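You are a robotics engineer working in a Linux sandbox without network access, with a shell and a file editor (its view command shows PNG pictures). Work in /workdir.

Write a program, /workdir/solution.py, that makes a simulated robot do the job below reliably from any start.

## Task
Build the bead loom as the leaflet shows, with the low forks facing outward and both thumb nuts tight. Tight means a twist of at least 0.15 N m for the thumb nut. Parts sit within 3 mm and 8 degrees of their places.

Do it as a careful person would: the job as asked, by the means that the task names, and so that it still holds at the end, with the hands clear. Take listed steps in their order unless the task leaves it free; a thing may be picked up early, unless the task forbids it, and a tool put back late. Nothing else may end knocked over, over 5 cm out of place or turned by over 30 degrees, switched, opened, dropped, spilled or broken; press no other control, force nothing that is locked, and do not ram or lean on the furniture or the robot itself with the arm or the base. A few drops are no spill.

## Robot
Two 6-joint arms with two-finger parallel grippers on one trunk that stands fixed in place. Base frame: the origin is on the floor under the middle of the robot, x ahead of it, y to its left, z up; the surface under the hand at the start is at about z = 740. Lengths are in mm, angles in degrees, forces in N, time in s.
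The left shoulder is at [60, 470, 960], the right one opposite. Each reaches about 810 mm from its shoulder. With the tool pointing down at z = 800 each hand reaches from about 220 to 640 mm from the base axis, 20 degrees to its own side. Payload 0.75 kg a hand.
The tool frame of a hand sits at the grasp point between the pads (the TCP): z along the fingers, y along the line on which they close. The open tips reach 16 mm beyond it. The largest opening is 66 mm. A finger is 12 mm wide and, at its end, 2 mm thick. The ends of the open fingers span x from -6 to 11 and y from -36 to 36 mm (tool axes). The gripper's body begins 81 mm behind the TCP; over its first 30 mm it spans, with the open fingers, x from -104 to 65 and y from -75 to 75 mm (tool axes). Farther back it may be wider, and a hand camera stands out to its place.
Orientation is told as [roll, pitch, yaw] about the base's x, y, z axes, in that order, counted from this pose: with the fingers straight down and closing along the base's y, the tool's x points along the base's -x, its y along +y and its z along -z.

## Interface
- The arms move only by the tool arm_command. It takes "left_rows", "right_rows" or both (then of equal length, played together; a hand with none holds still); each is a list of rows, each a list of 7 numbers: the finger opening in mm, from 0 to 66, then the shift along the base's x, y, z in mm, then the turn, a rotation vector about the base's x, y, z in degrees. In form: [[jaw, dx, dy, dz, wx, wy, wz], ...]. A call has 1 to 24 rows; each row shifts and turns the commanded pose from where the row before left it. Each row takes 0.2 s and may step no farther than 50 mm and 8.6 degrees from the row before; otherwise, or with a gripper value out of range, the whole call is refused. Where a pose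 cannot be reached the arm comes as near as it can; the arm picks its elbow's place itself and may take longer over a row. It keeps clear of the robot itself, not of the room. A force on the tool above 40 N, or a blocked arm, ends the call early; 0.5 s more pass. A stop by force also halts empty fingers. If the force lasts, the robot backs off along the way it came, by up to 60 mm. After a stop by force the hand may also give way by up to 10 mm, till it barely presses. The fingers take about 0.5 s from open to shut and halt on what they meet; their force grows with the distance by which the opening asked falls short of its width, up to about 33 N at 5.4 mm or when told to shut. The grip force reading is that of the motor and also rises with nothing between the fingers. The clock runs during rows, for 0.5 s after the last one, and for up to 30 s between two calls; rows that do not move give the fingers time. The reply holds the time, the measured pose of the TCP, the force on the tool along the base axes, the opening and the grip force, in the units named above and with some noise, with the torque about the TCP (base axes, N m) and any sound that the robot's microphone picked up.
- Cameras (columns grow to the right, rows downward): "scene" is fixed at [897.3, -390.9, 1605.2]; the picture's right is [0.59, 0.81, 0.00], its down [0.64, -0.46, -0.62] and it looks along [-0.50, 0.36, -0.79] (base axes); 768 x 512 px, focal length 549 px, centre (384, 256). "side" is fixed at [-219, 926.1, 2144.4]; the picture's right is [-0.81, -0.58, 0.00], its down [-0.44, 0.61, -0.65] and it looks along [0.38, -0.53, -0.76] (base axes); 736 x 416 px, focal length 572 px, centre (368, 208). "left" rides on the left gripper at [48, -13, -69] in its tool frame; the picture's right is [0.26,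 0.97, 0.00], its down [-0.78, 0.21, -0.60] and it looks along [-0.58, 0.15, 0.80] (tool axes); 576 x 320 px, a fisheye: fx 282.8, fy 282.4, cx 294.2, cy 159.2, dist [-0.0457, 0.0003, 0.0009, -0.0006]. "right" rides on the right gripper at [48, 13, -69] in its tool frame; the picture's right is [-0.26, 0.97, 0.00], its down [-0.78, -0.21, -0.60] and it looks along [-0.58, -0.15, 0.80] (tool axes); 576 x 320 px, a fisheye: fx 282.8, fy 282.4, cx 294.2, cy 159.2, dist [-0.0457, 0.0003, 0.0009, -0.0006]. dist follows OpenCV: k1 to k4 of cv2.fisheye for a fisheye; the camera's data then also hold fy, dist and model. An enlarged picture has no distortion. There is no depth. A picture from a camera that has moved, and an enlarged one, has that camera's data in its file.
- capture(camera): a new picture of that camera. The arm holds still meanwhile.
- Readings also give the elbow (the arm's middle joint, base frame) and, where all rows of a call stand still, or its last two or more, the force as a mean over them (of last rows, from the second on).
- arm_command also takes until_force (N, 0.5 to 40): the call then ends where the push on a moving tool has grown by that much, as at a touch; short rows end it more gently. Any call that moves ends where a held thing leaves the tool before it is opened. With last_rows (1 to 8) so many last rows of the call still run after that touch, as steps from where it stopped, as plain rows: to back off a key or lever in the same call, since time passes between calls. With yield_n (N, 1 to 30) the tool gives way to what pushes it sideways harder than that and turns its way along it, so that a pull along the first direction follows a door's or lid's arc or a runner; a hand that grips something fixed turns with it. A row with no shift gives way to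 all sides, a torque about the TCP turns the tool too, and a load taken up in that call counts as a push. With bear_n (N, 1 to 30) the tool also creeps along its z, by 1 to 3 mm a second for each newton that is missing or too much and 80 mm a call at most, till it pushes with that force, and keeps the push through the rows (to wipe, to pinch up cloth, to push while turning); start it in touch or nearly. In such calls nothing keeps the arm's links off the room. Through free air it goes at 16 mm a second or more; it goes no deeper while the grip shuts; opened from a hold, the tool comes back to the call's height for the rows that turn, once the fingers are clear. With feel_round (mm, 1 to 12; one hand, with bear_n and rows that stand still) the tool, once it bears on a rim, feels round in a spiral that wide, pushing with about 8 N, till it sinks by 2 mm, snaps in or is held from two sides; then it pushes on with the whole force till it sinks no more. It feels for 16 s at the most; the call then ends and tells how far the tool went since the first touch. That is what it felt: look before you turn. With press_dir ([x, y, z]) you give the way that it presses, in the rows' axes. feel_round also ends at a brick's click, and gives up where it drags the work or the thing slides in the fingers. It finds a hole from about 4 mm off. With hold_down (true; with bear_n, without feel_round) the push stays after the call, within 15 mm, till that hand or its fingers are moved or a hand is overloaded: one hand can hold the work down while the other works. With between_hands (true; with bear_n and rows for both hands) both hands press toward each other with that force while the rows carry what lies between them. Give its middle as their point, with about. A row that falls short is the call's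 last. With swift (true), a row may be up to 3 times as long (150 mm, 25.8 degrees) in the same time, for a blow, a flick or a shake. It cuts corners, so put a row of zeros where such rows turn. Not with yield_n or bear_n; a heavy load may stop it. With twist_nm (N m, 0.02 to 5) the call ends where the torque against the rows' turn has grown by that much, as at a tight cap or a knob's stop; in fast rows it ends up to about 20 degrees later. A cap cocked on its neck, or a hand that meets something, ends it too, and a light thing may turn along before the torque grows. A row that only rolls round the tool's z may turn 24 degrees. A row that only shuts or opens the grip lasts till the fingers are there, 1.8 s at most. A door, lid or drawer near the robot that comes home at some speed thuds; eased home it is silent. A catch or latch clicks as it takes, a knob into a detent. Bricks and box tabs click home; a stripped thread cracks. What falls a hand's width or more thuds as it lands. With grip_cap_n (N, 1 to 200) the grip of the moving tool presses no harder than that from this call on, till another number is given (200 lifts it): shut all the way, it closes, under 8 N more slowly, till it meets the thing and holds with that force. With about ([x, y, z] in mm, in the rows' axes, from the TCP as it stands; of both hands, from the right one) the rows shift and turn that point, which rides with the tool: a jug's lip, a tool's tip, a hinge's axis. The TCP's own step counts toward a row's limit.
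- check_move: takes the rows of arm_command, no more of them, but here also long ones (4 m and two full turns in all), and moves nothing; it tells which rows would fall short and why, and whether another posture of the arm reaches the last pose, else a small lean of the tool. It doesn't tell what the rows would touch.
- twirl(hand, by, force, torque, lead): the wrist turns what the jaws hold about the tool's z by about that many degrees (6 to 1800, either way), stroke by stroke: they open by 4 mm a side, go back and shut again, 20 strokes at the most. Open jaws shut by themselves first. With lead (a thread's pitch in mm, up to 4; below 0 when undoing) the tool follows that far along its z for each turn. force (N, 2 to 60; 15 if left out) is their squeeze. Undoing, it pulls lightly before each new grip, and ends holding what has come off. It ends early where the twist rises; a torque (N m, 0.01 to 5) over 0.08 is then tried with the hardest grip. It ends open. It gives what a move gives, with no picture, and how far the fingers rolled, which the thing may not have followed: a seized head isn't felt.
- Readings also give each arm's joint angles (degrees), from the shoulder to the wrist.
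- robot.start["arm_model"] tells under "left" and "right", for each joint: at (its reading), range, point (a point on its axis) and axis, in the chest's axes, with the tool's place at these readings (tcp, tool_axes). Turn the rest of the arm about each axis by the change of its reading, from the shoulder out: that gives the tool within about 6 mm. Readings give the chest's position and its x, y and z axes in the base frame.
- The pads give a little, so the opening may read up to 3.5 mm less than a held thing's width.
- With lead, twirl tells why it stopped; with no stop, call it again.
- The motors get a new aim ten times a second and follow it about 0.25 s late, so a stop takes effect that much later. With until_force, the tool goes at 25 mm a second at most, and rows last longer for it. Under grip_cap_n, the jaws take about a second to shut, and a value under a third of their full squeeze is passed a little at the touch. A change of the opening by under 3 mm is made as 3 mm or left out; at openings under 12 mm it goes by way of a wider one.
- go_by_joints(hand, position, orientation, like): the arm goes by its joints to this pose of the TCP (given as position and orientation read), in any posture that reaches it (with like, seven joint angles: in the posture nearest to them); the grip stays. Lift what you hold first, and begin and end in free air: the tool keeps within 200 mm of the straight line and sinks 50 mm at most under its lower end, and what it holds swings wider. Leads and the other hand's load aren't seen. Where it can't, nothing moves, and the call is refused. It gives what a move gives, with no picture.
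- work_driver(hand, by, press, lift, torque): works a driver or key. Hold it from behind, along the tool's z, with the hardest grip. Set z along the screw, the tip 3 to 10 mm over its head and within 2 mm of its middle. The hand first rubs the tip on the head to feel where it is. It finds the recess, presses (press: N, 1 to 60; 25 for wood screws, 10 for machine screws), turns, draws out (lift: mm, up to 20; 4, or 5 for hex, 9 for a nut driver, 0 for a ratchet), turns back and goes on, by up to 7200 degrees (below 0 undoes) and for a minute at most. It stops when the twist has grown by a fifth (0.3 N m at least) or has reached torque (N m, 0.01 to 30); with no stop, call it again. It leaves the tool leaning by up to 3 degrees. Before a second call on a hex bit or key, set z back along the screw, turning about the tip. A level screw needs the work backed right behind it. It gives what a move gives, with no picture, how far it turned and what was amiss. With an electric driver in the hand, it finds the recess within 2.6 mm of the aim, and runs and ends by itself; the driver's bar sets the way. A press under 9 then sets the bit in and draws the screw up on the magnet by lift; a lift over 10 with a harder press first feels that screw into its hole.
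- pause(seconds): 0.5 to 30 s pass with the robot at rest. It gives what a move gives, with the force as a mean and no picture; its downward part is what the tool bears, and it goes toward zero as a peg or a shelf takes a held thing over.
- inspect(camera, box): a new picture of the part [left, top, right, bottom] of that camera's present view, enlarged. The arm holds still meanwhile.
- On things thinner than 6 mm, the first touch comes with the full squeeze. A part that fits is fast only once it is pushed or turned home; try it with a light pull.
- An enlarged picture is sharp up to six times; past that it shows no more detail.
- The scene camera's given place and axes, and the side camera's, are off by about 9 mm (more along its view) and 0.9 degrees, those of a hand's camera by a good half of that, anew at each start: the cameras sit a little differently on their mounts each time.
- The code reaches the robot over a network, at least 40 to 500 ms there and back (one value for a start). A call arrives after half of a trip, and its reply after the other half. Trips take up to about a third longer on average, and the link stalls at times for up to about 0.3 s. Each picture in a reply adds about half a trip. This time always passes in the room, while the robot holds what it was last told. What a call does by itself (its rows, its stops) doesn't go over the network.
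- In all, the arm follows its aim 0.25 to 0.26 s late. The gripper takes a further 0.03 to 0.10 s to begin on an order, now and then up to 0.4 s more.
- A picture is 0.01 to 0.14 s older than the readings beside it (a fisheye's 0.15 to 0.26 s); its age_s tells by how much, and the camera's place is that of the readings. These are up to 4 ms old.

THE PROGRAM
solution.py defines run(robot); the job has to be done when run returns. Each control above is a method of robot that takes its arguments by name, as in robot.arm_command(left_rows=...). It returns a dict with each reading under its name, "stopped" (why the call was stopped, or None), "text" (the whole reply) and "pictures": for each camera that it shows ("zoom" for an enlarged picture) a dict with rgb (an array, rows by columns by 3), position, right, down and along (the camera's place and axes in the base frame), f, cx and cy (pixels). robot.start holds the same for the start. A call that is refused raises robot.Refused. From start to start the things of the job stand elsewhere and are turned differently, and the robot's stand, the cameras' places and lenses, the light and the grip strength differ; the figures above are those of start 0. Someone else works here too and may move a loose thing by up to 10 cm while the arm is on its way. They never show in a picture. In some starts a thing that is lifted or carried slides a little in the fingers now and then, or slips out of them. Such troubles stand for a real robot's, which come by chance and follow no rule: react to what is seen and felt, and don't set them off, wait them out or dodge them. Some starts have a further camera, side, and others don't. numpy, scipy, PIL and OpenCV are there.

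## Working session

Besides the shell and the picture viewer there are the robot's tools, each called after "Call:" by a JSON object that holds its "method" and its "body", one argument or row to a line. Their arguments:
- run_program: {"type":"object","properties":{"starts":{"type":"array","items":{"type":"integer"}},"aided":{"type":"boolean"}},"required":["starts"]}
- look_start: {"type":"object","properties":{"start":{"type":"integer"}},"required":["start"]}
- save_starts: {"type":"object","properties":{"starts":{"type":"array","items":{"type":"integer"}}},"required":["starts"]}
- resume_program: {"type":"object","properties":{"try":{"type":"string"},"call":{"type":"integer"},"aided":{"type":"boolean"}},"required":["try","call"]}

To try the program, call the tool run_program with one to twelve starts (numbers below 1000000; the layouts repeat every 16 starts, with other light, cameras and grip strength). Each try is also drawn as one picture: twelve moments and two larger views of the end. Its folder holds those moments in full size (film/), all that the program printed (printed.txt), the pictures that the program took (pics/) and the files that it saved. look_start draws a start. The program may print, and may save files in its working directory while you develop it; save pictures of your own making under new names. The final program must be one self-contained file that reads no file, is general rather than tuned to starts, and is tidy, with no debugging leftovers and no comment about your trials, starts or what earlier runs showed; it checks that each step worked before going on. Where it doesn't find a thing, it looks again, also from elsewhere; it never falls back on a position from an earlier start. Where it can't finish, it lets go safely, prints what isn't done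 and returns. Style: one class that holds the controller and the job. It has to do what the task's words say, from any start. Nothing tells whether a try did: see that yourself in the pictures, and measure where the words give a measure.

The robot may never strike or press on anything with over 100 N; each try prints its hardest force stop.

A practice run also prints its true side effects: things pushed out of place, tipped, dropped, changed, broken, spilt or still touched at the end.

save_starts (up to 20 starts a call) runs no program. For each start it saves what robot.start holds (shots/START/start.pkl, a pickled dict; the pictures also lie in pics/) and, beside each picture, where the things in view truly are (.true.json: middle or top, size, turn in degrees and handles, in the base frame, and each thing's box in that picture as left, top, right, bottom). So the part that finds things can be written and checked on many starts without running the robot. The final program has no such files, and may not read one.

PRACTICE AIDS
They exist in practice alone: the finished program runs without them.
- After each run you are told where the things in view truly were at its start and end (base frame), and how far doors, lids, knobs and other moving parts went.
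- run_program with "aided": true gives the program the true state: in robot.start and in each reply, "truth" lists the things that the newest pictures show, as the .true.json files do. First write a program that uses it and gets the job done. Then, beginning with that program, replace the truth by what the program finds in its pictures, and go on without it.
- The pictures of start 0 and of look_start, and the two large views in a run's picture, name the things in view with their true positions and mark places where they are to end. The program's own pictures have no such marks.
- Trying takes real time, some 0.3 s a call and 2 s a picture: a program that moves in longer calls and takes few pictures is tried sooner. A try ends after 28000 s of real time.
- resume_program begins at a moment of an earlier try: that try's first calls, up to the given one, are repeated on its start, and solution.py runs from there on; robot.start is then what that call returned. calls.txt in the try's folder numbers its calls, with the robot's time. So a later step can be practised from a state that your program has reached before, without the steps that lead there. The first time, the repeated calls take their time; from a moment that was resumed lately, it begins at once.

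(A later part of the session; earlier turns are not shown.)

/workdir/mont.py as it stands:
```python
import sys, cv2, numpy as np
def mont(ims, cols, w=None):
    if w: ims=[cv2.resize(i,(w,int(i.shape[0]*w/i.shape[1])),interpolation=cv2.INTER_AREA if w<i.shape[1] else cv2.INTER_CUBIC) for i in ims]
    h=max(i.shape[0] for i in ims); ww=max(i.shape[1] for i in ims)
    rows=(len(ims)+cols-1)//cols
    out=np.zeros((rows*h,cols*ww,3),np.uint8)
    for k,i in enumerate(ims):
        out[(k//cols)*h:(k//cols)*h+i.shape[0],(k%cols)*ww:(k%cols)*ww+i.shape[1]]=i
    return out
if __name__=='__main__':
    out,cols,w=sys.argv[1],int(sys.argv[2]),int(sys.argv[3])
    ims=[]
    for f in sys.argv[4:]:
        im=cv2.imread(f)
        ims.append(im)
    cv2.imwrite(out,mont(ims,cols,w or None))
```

View /workdir/v/a.png

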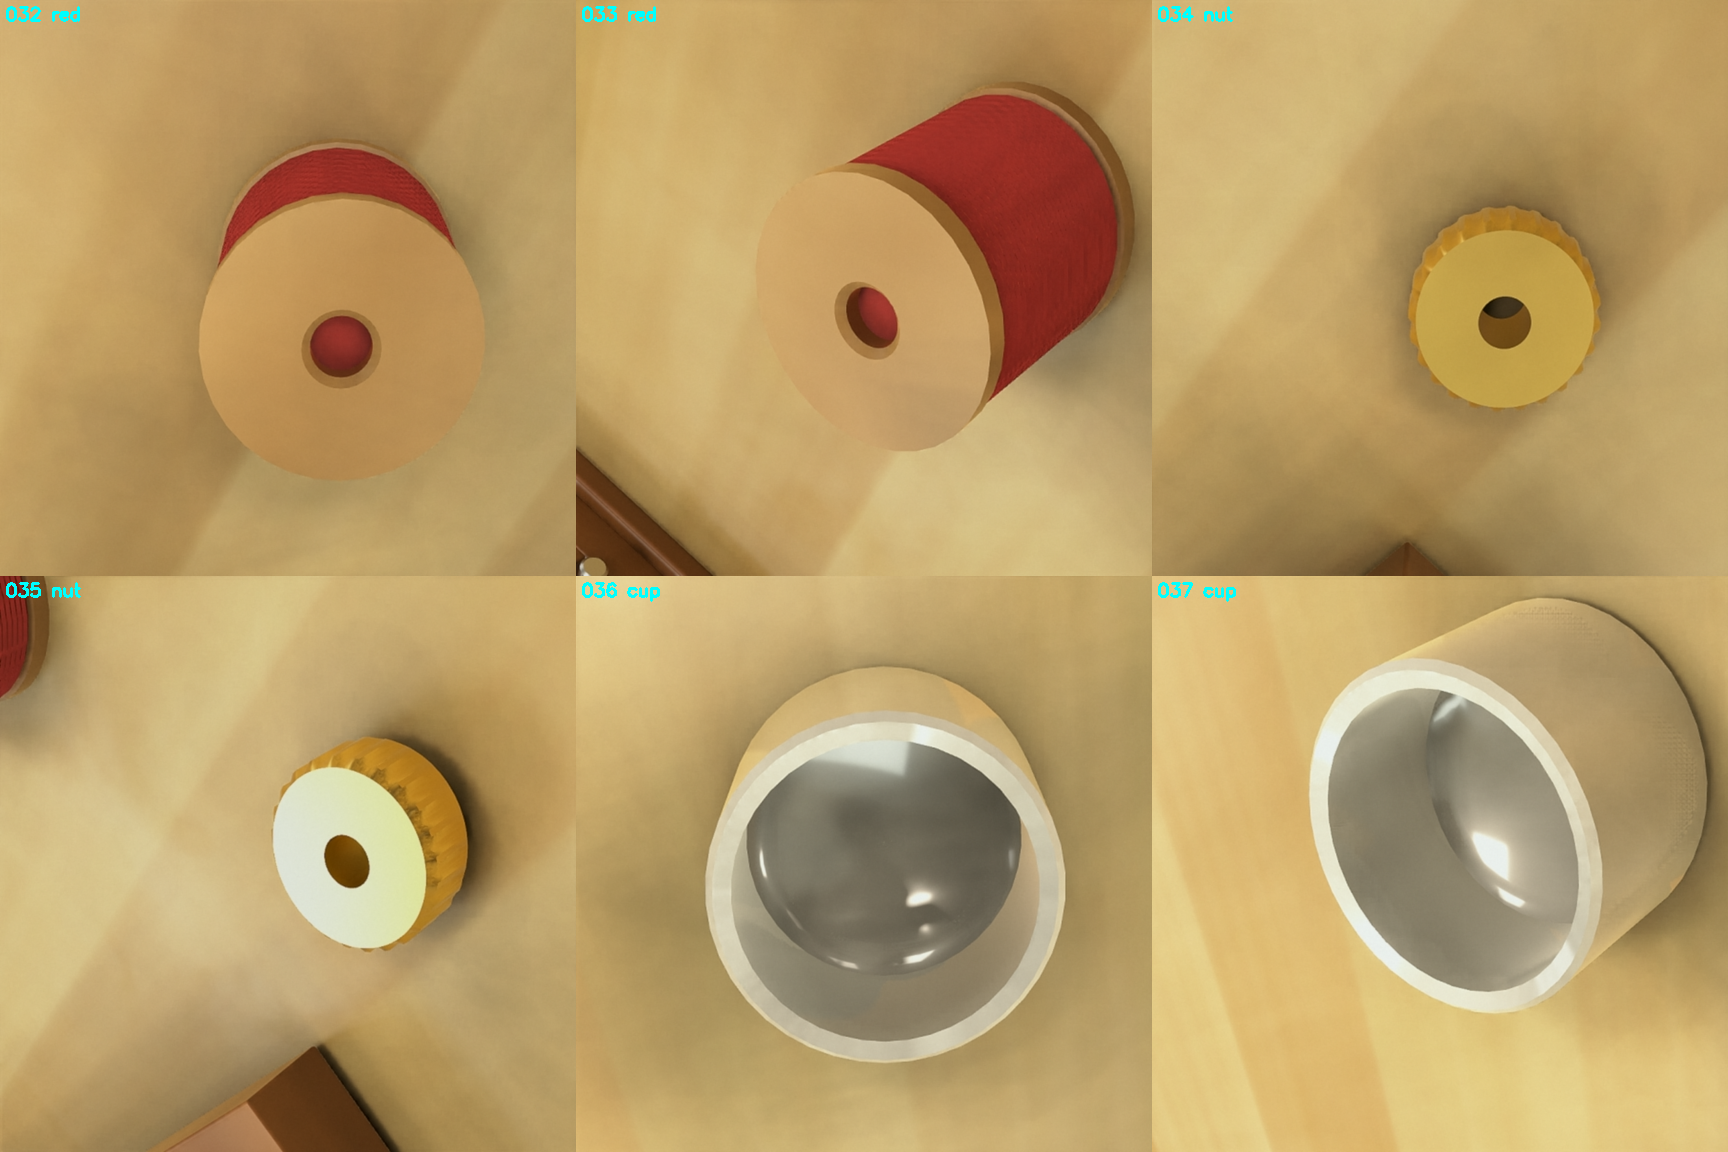

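View /workdir/v/b.png

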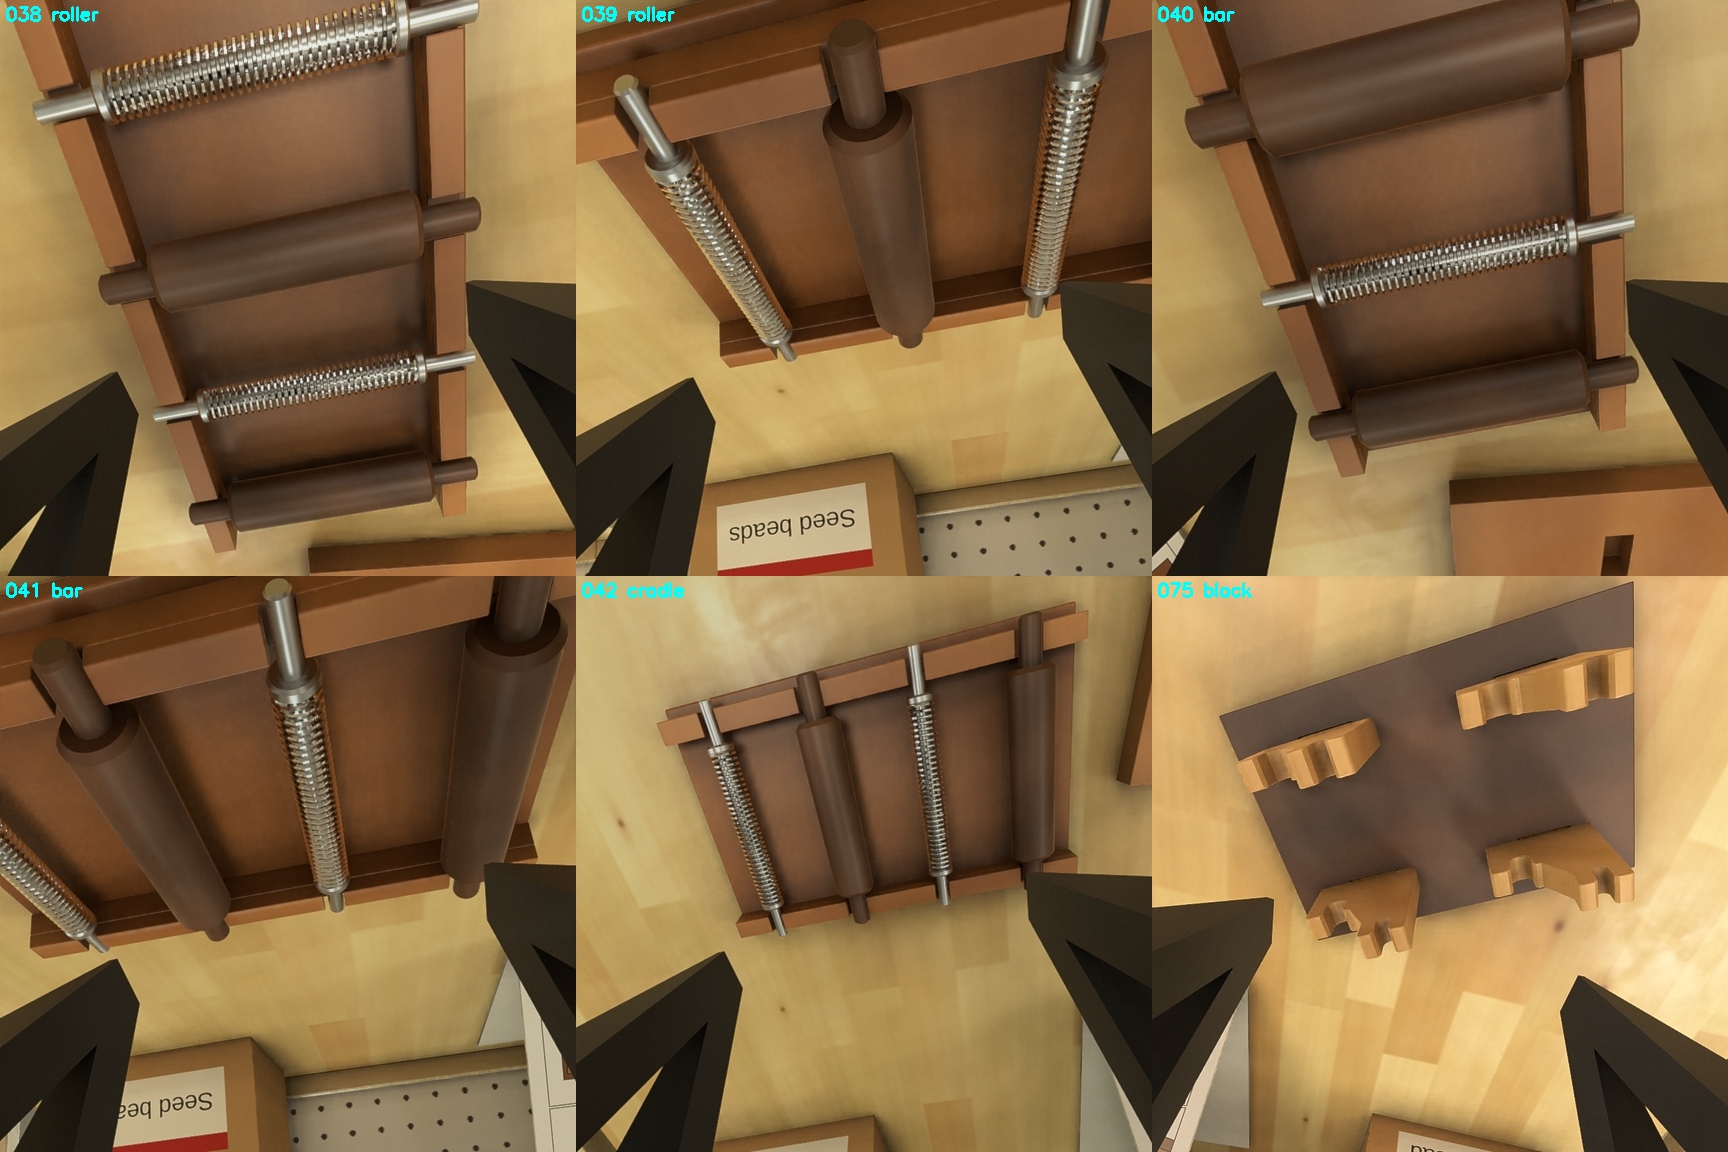

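View /workdir/v/c.png

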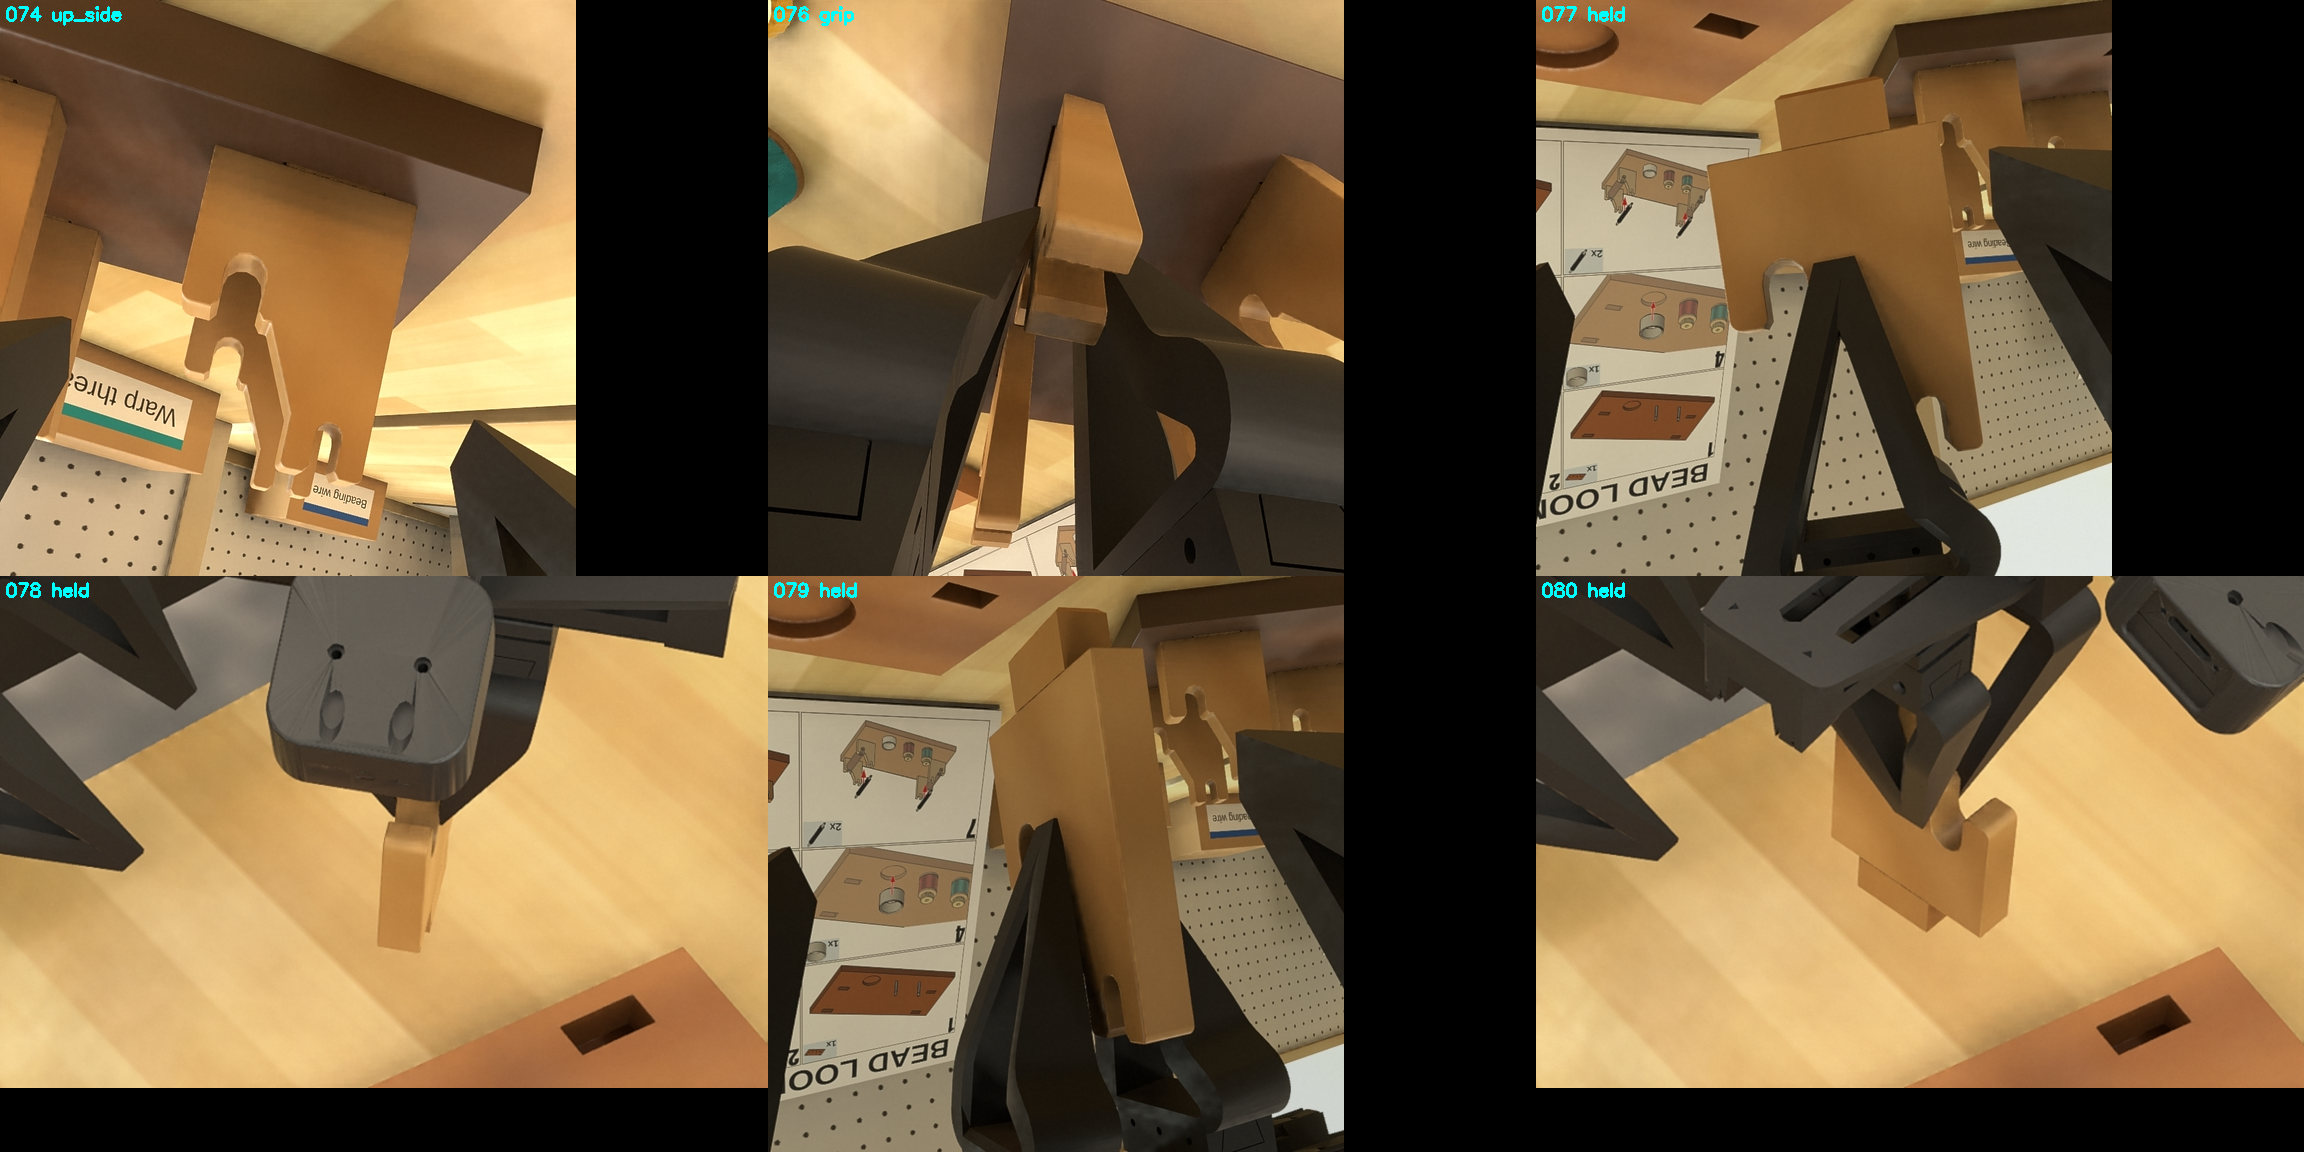

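View /workdir/v/d.png

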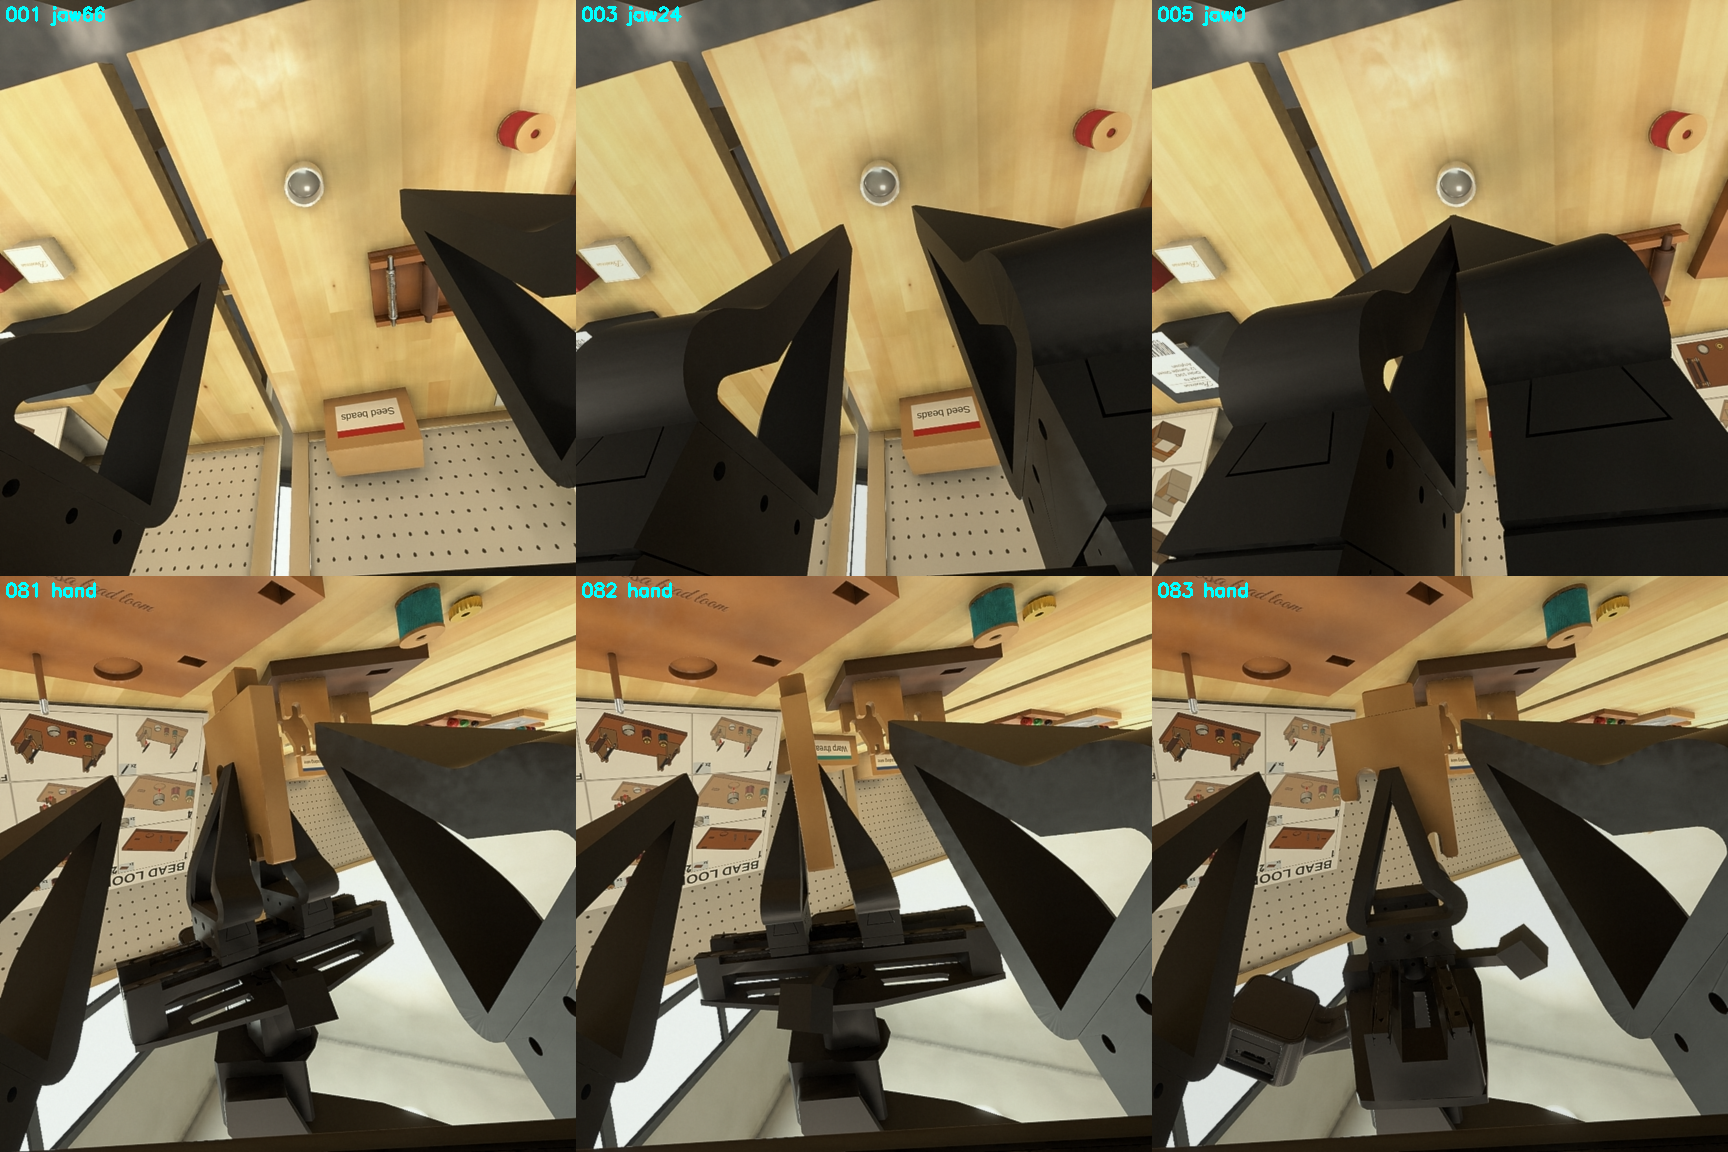

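```bash
cd /workdir; cat ortho.py; cat > lay.py <<'E'
import json,glob,numpy as np,pickle
def layout(s):
    th={}
    for f in sorted(glob.glob(f'/workdir/shots/{s}/pics/*.true.json')):
        for t in json.load(open(f))['things']:
            th[(t['name'],tuple(t['centre']))]=t
    return list(th.values())
if __name__=='__main__':
    for s in range(16):
        L=layout(s); st=pickle.load(open(f'shots/{s}/start.pkl','rb'))
        print(s,len(L),list(st['pictures']),np.round(st['pictures']['scene']['position']),' '.join(f"{t['name'].split()[-1] if 'spool' not in t['name'] else t['name'].split()[0]}({t['centre'][0]:.0f},{t['centre'][1]:.0f}"+(f",{t['yaw']:.0f})" if t['size'][0]>100 else ')') for t in L if t['name'] not in('loom upright','warp roller','spring bar')))
E
python3 lay.py
```

```text
import pickle, numpy as np, cv2
from mont import mont
def ortho(p,z=740,res=3.0,x0=100,x1=950,y0=-650,y1=650):
    xs=np.arange(x1,x0,-res); ys=np.arange(y1,y0,-res)
    X,Y=np.meshgrid(xs,ys,indexing='ij')
    P=np.stack([X,Y,np.full_like(X,z)],-1)-p['position']
    c=P@np.array([p['right'],p['down'],p['along']]).T
    u=p['f']*c[...,0]/c[...,2]+p['cx']-.5; v=p['f']*c[...,1]/c[...,2]+p['cy']-.5
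    return cv2.remap(p['rgb'][...,::-1].copy(),u.astype('f4'),v.astype('f4'),cv2.INTER_LINEAR)
if __name__=='__main__':
  ims=[]
  for s in range(16):
    d=pickle.load(open(f'shots/{s}/start.pkl','rb'))
    im=ortho(d['pictures']['scene'])
    f=lambda x,y:(int((650-y)/3),int((950-x)/3))
    for y in (470,-470): cv2.circle(im,f(60,y),int(585/3),(255,0,0))
    for x in (200,300,400): cv2.line(im,f(x,650),f(x,560),(0,255,0)); cv2.line(im,f(x,20),f(x,-20),(0,255,0))
    cv2.putText(im,str(s),(5,20),0,.7,(0,255,255),2)
    ims.append(im)
  cv2.imwrite('v/a.png',mont(ims,4))
0 16 ['scene', 'right', 'left', 'side'] [ 897. -391. 1605.] base(461,-3,83) teal(373,280) red(341,-236) cup(348,-462) nut(357,335) nut(310,-163) block(509,336,-61) cradle(518,-298,-90)
1 15 ['scene', 'right', 'left', 'side'] [-196. 1211. 1943.] base(465,56,71) teal(276,166) red(307,-426) cup(365,-366) nut(300,396) nut(303,-209) block(435,376,-113)
2 14 ['scene', 'right', 'left', 'side'] [   59. -1088.  1628.] base(483,-105,44) teal(667,148) red(424,-327) cup(420,-487) nut(616,293) nut(436,-382)
3 16 ['scene', 'right', 'left', 'side'] [-109. -608. 1909.] base(378,-14,94) teal(302,219) red(591,-141) cup(325,-372) nut(396,224) nut(383,-302) cradle(506,-323,-82) block(572,280,-64)
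4 16 ['scene', 'right', 'left', 'side'] [ 357.  499. 1645.] base(479,24,-92) teal(624,138) red(464,-243) cup(452,-487) nut(426,374) nut(403,-189) block(615,319,-72) cradle(624,-289,-62)
5 15 ['scene', 'right', 'left', 'side'] [1071.  193. 1493.] base(514,-53,-104) teal(307,24) red(305,-122) cup(373,-320) nut(295,299) nut(303,-343) block(610,273,-92)
6 16 ['scene', 'right', 'left', 'side'] [  19. -701. 1956.] base(469,-35,18) teal(317,198) red(315,-235) cup(400,-279) nut(381,278) nut(393,-462) block(604,272,-83) cradle(524,-331,-86)
7 15 ['scene', 'right', 'left', 'side'] [ 354. -836. 1416.] base(561,-33,-98) teal(674,333) red(395,-80) cup(346,-368) nut(348,177) nut(565,-515) block(563,257,-83)
8 15 ['scene', 'right', 'left', 'side'] [ 330. -828. 1797.] base(559,45,96) teal(679,341) red(456,-377) cup(383,-206) nut(401,121) nut(383,-45) block(536,367,-94)
9 16 ['scene', 'right', 'left', 'side'] [ 996.  -32. 1564.] base(401,-8,-92) teal(301,212) red(556,-170) cup(274,-282) nut(293,323) nut(266,-465) block(456,333,-91) cradle(465,-322,-108)
10 16 ['scene', 'right', 'left', 'side'] [-329. 1031. 2036.] base(472,45,79) teal(428,432) red(652,-131) cup(315,-306) nut(397,342) nut(303,-15) block(555,346,-107) cradle(488,-260,-109)
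11 14 ['scene', 'right', 'left', 'side'] [ -11. -541. 2067.] base(462,-21,-17) teal(369,188) red(382,-419) cup(310,-329) nut(325,336) nut(408,-318)
12 15 ['scene', 'right', 'left', 'side'] [ 112. -650. 1468.] base(459,-39,174) teal(356,212) red(385,-224) cup(326,-347) nut(619,192) nut(365,-278) block(553,335,-114)
13 16 ['scene', 'right', 'left', 'side'] [  79. -909. 1756.] base(476,48,-92) teal(336,-46) red(637,-65) cup(697,-306) nut(310,85) nut(648,-178) cradle(470,-289,-124) block(578,348,-81)
14 15 ['scene', 'right', 'left', 'side'] [ 840. -544. 1531.] base(541,-8,-92) teal(373,257) red(407,-281) cup(692,-172) nut(467,387) nut(391,-82) block(605,322,-106)
15 16 ['scene', 'right', 'left', 'side'] [ 729. -619. 1383.] base(438,86,-13) teal(273,360) red(326,-333) cup(599,-98) nut(417,501) nut(328,-180) block(536,341,-106) cradle(480,-250,-90)
```

```bash
cd /workdir; python3 ortho.py; python3 - <<'E'
from lay import *
for s in (1,2,5,7,8,11,12,14):
    L=layout(s)
    print(s,[(t['name'][-6:],t['centre'][:2],t['yaw']) for t in L if t['name'] in('warp roller','spring bar') or (s in(2,11) and 'upright' in t['name'])])
E
```

```text
1 [('roller', [511.0, -214.0], -86.0), ('ng bar', [514.0, -265.0], -86.0), ('roller', [517.0, -314.0], -86.0), ('ng bar', [521.0, -364.0], -86.0)]
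2 [('pright', [528.0, 244.0], -83.0), ('pright', [457.0, 236.0], -83.0), ('pright', [540.0, 149.0], -83.0), ('pright', [468.0, 140.0], -83.0), ('roller', [573.0, -349.0], -90.0), ('ng bar', [573.0, -400.0], -90.0), ('roller', [573.0, -449.0], -90.0), ('ng bar', [573.0, -500.0], -90.0)]
5 [('roller', [564.0, -296.0], -96.0), ('ng bar', [558.0, -346.0], -96.0), ('roller', [553.0, -396.0], -96.0), ('ng bar', [547.0, -446.0], -96.0)]
7 [('roller', [585.0, -282.0], -77.0), ('ng bar', [597.0, -330.0], -77.0), ('roller', [608.0, -379.0], -77.0), ('ng bar', [620.0, -428.0], -77.0)]
8 [('roller', [555.0, -183.0], -86.0), ('ng bar', [559.0, -233.0], -86.0), ('roller', [562.0, -283.0], -86.0), ('ng bar', [566.0, -333.0], -86.0)]
11 [('pright', [592.0, 314.0], -106.0), ('pright', [523.0, 334.0], -106.0), ('pright', [565.0, 222.0], -106.0), ('pright', [496.0, 242.0], -106.0), ('roller', [588.0, -230.0], -112.0), ('ng bar', [569.0, -277.0], -112.0), ('roller', [550.0, -323.0], -112.0), ('ng bar', [531.0, -369.0], -112.0)]
12 [('roller', [566.0, -220.0], -102.0), ('ng bar', [555.0, -269.0], -102.0), ('roller', [545.0, -318.0], -102.0), ('ng bar', [534.0, -367.0], -102.0)]
14 [('roller', [580.0, -260.0], -114.0), ('ng bar', [559.0, -306.0], -114.0), ('roller', [538.0, -351.0], -114.0), ('ng bar', [518.0, -397.0], -114.0)]
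```

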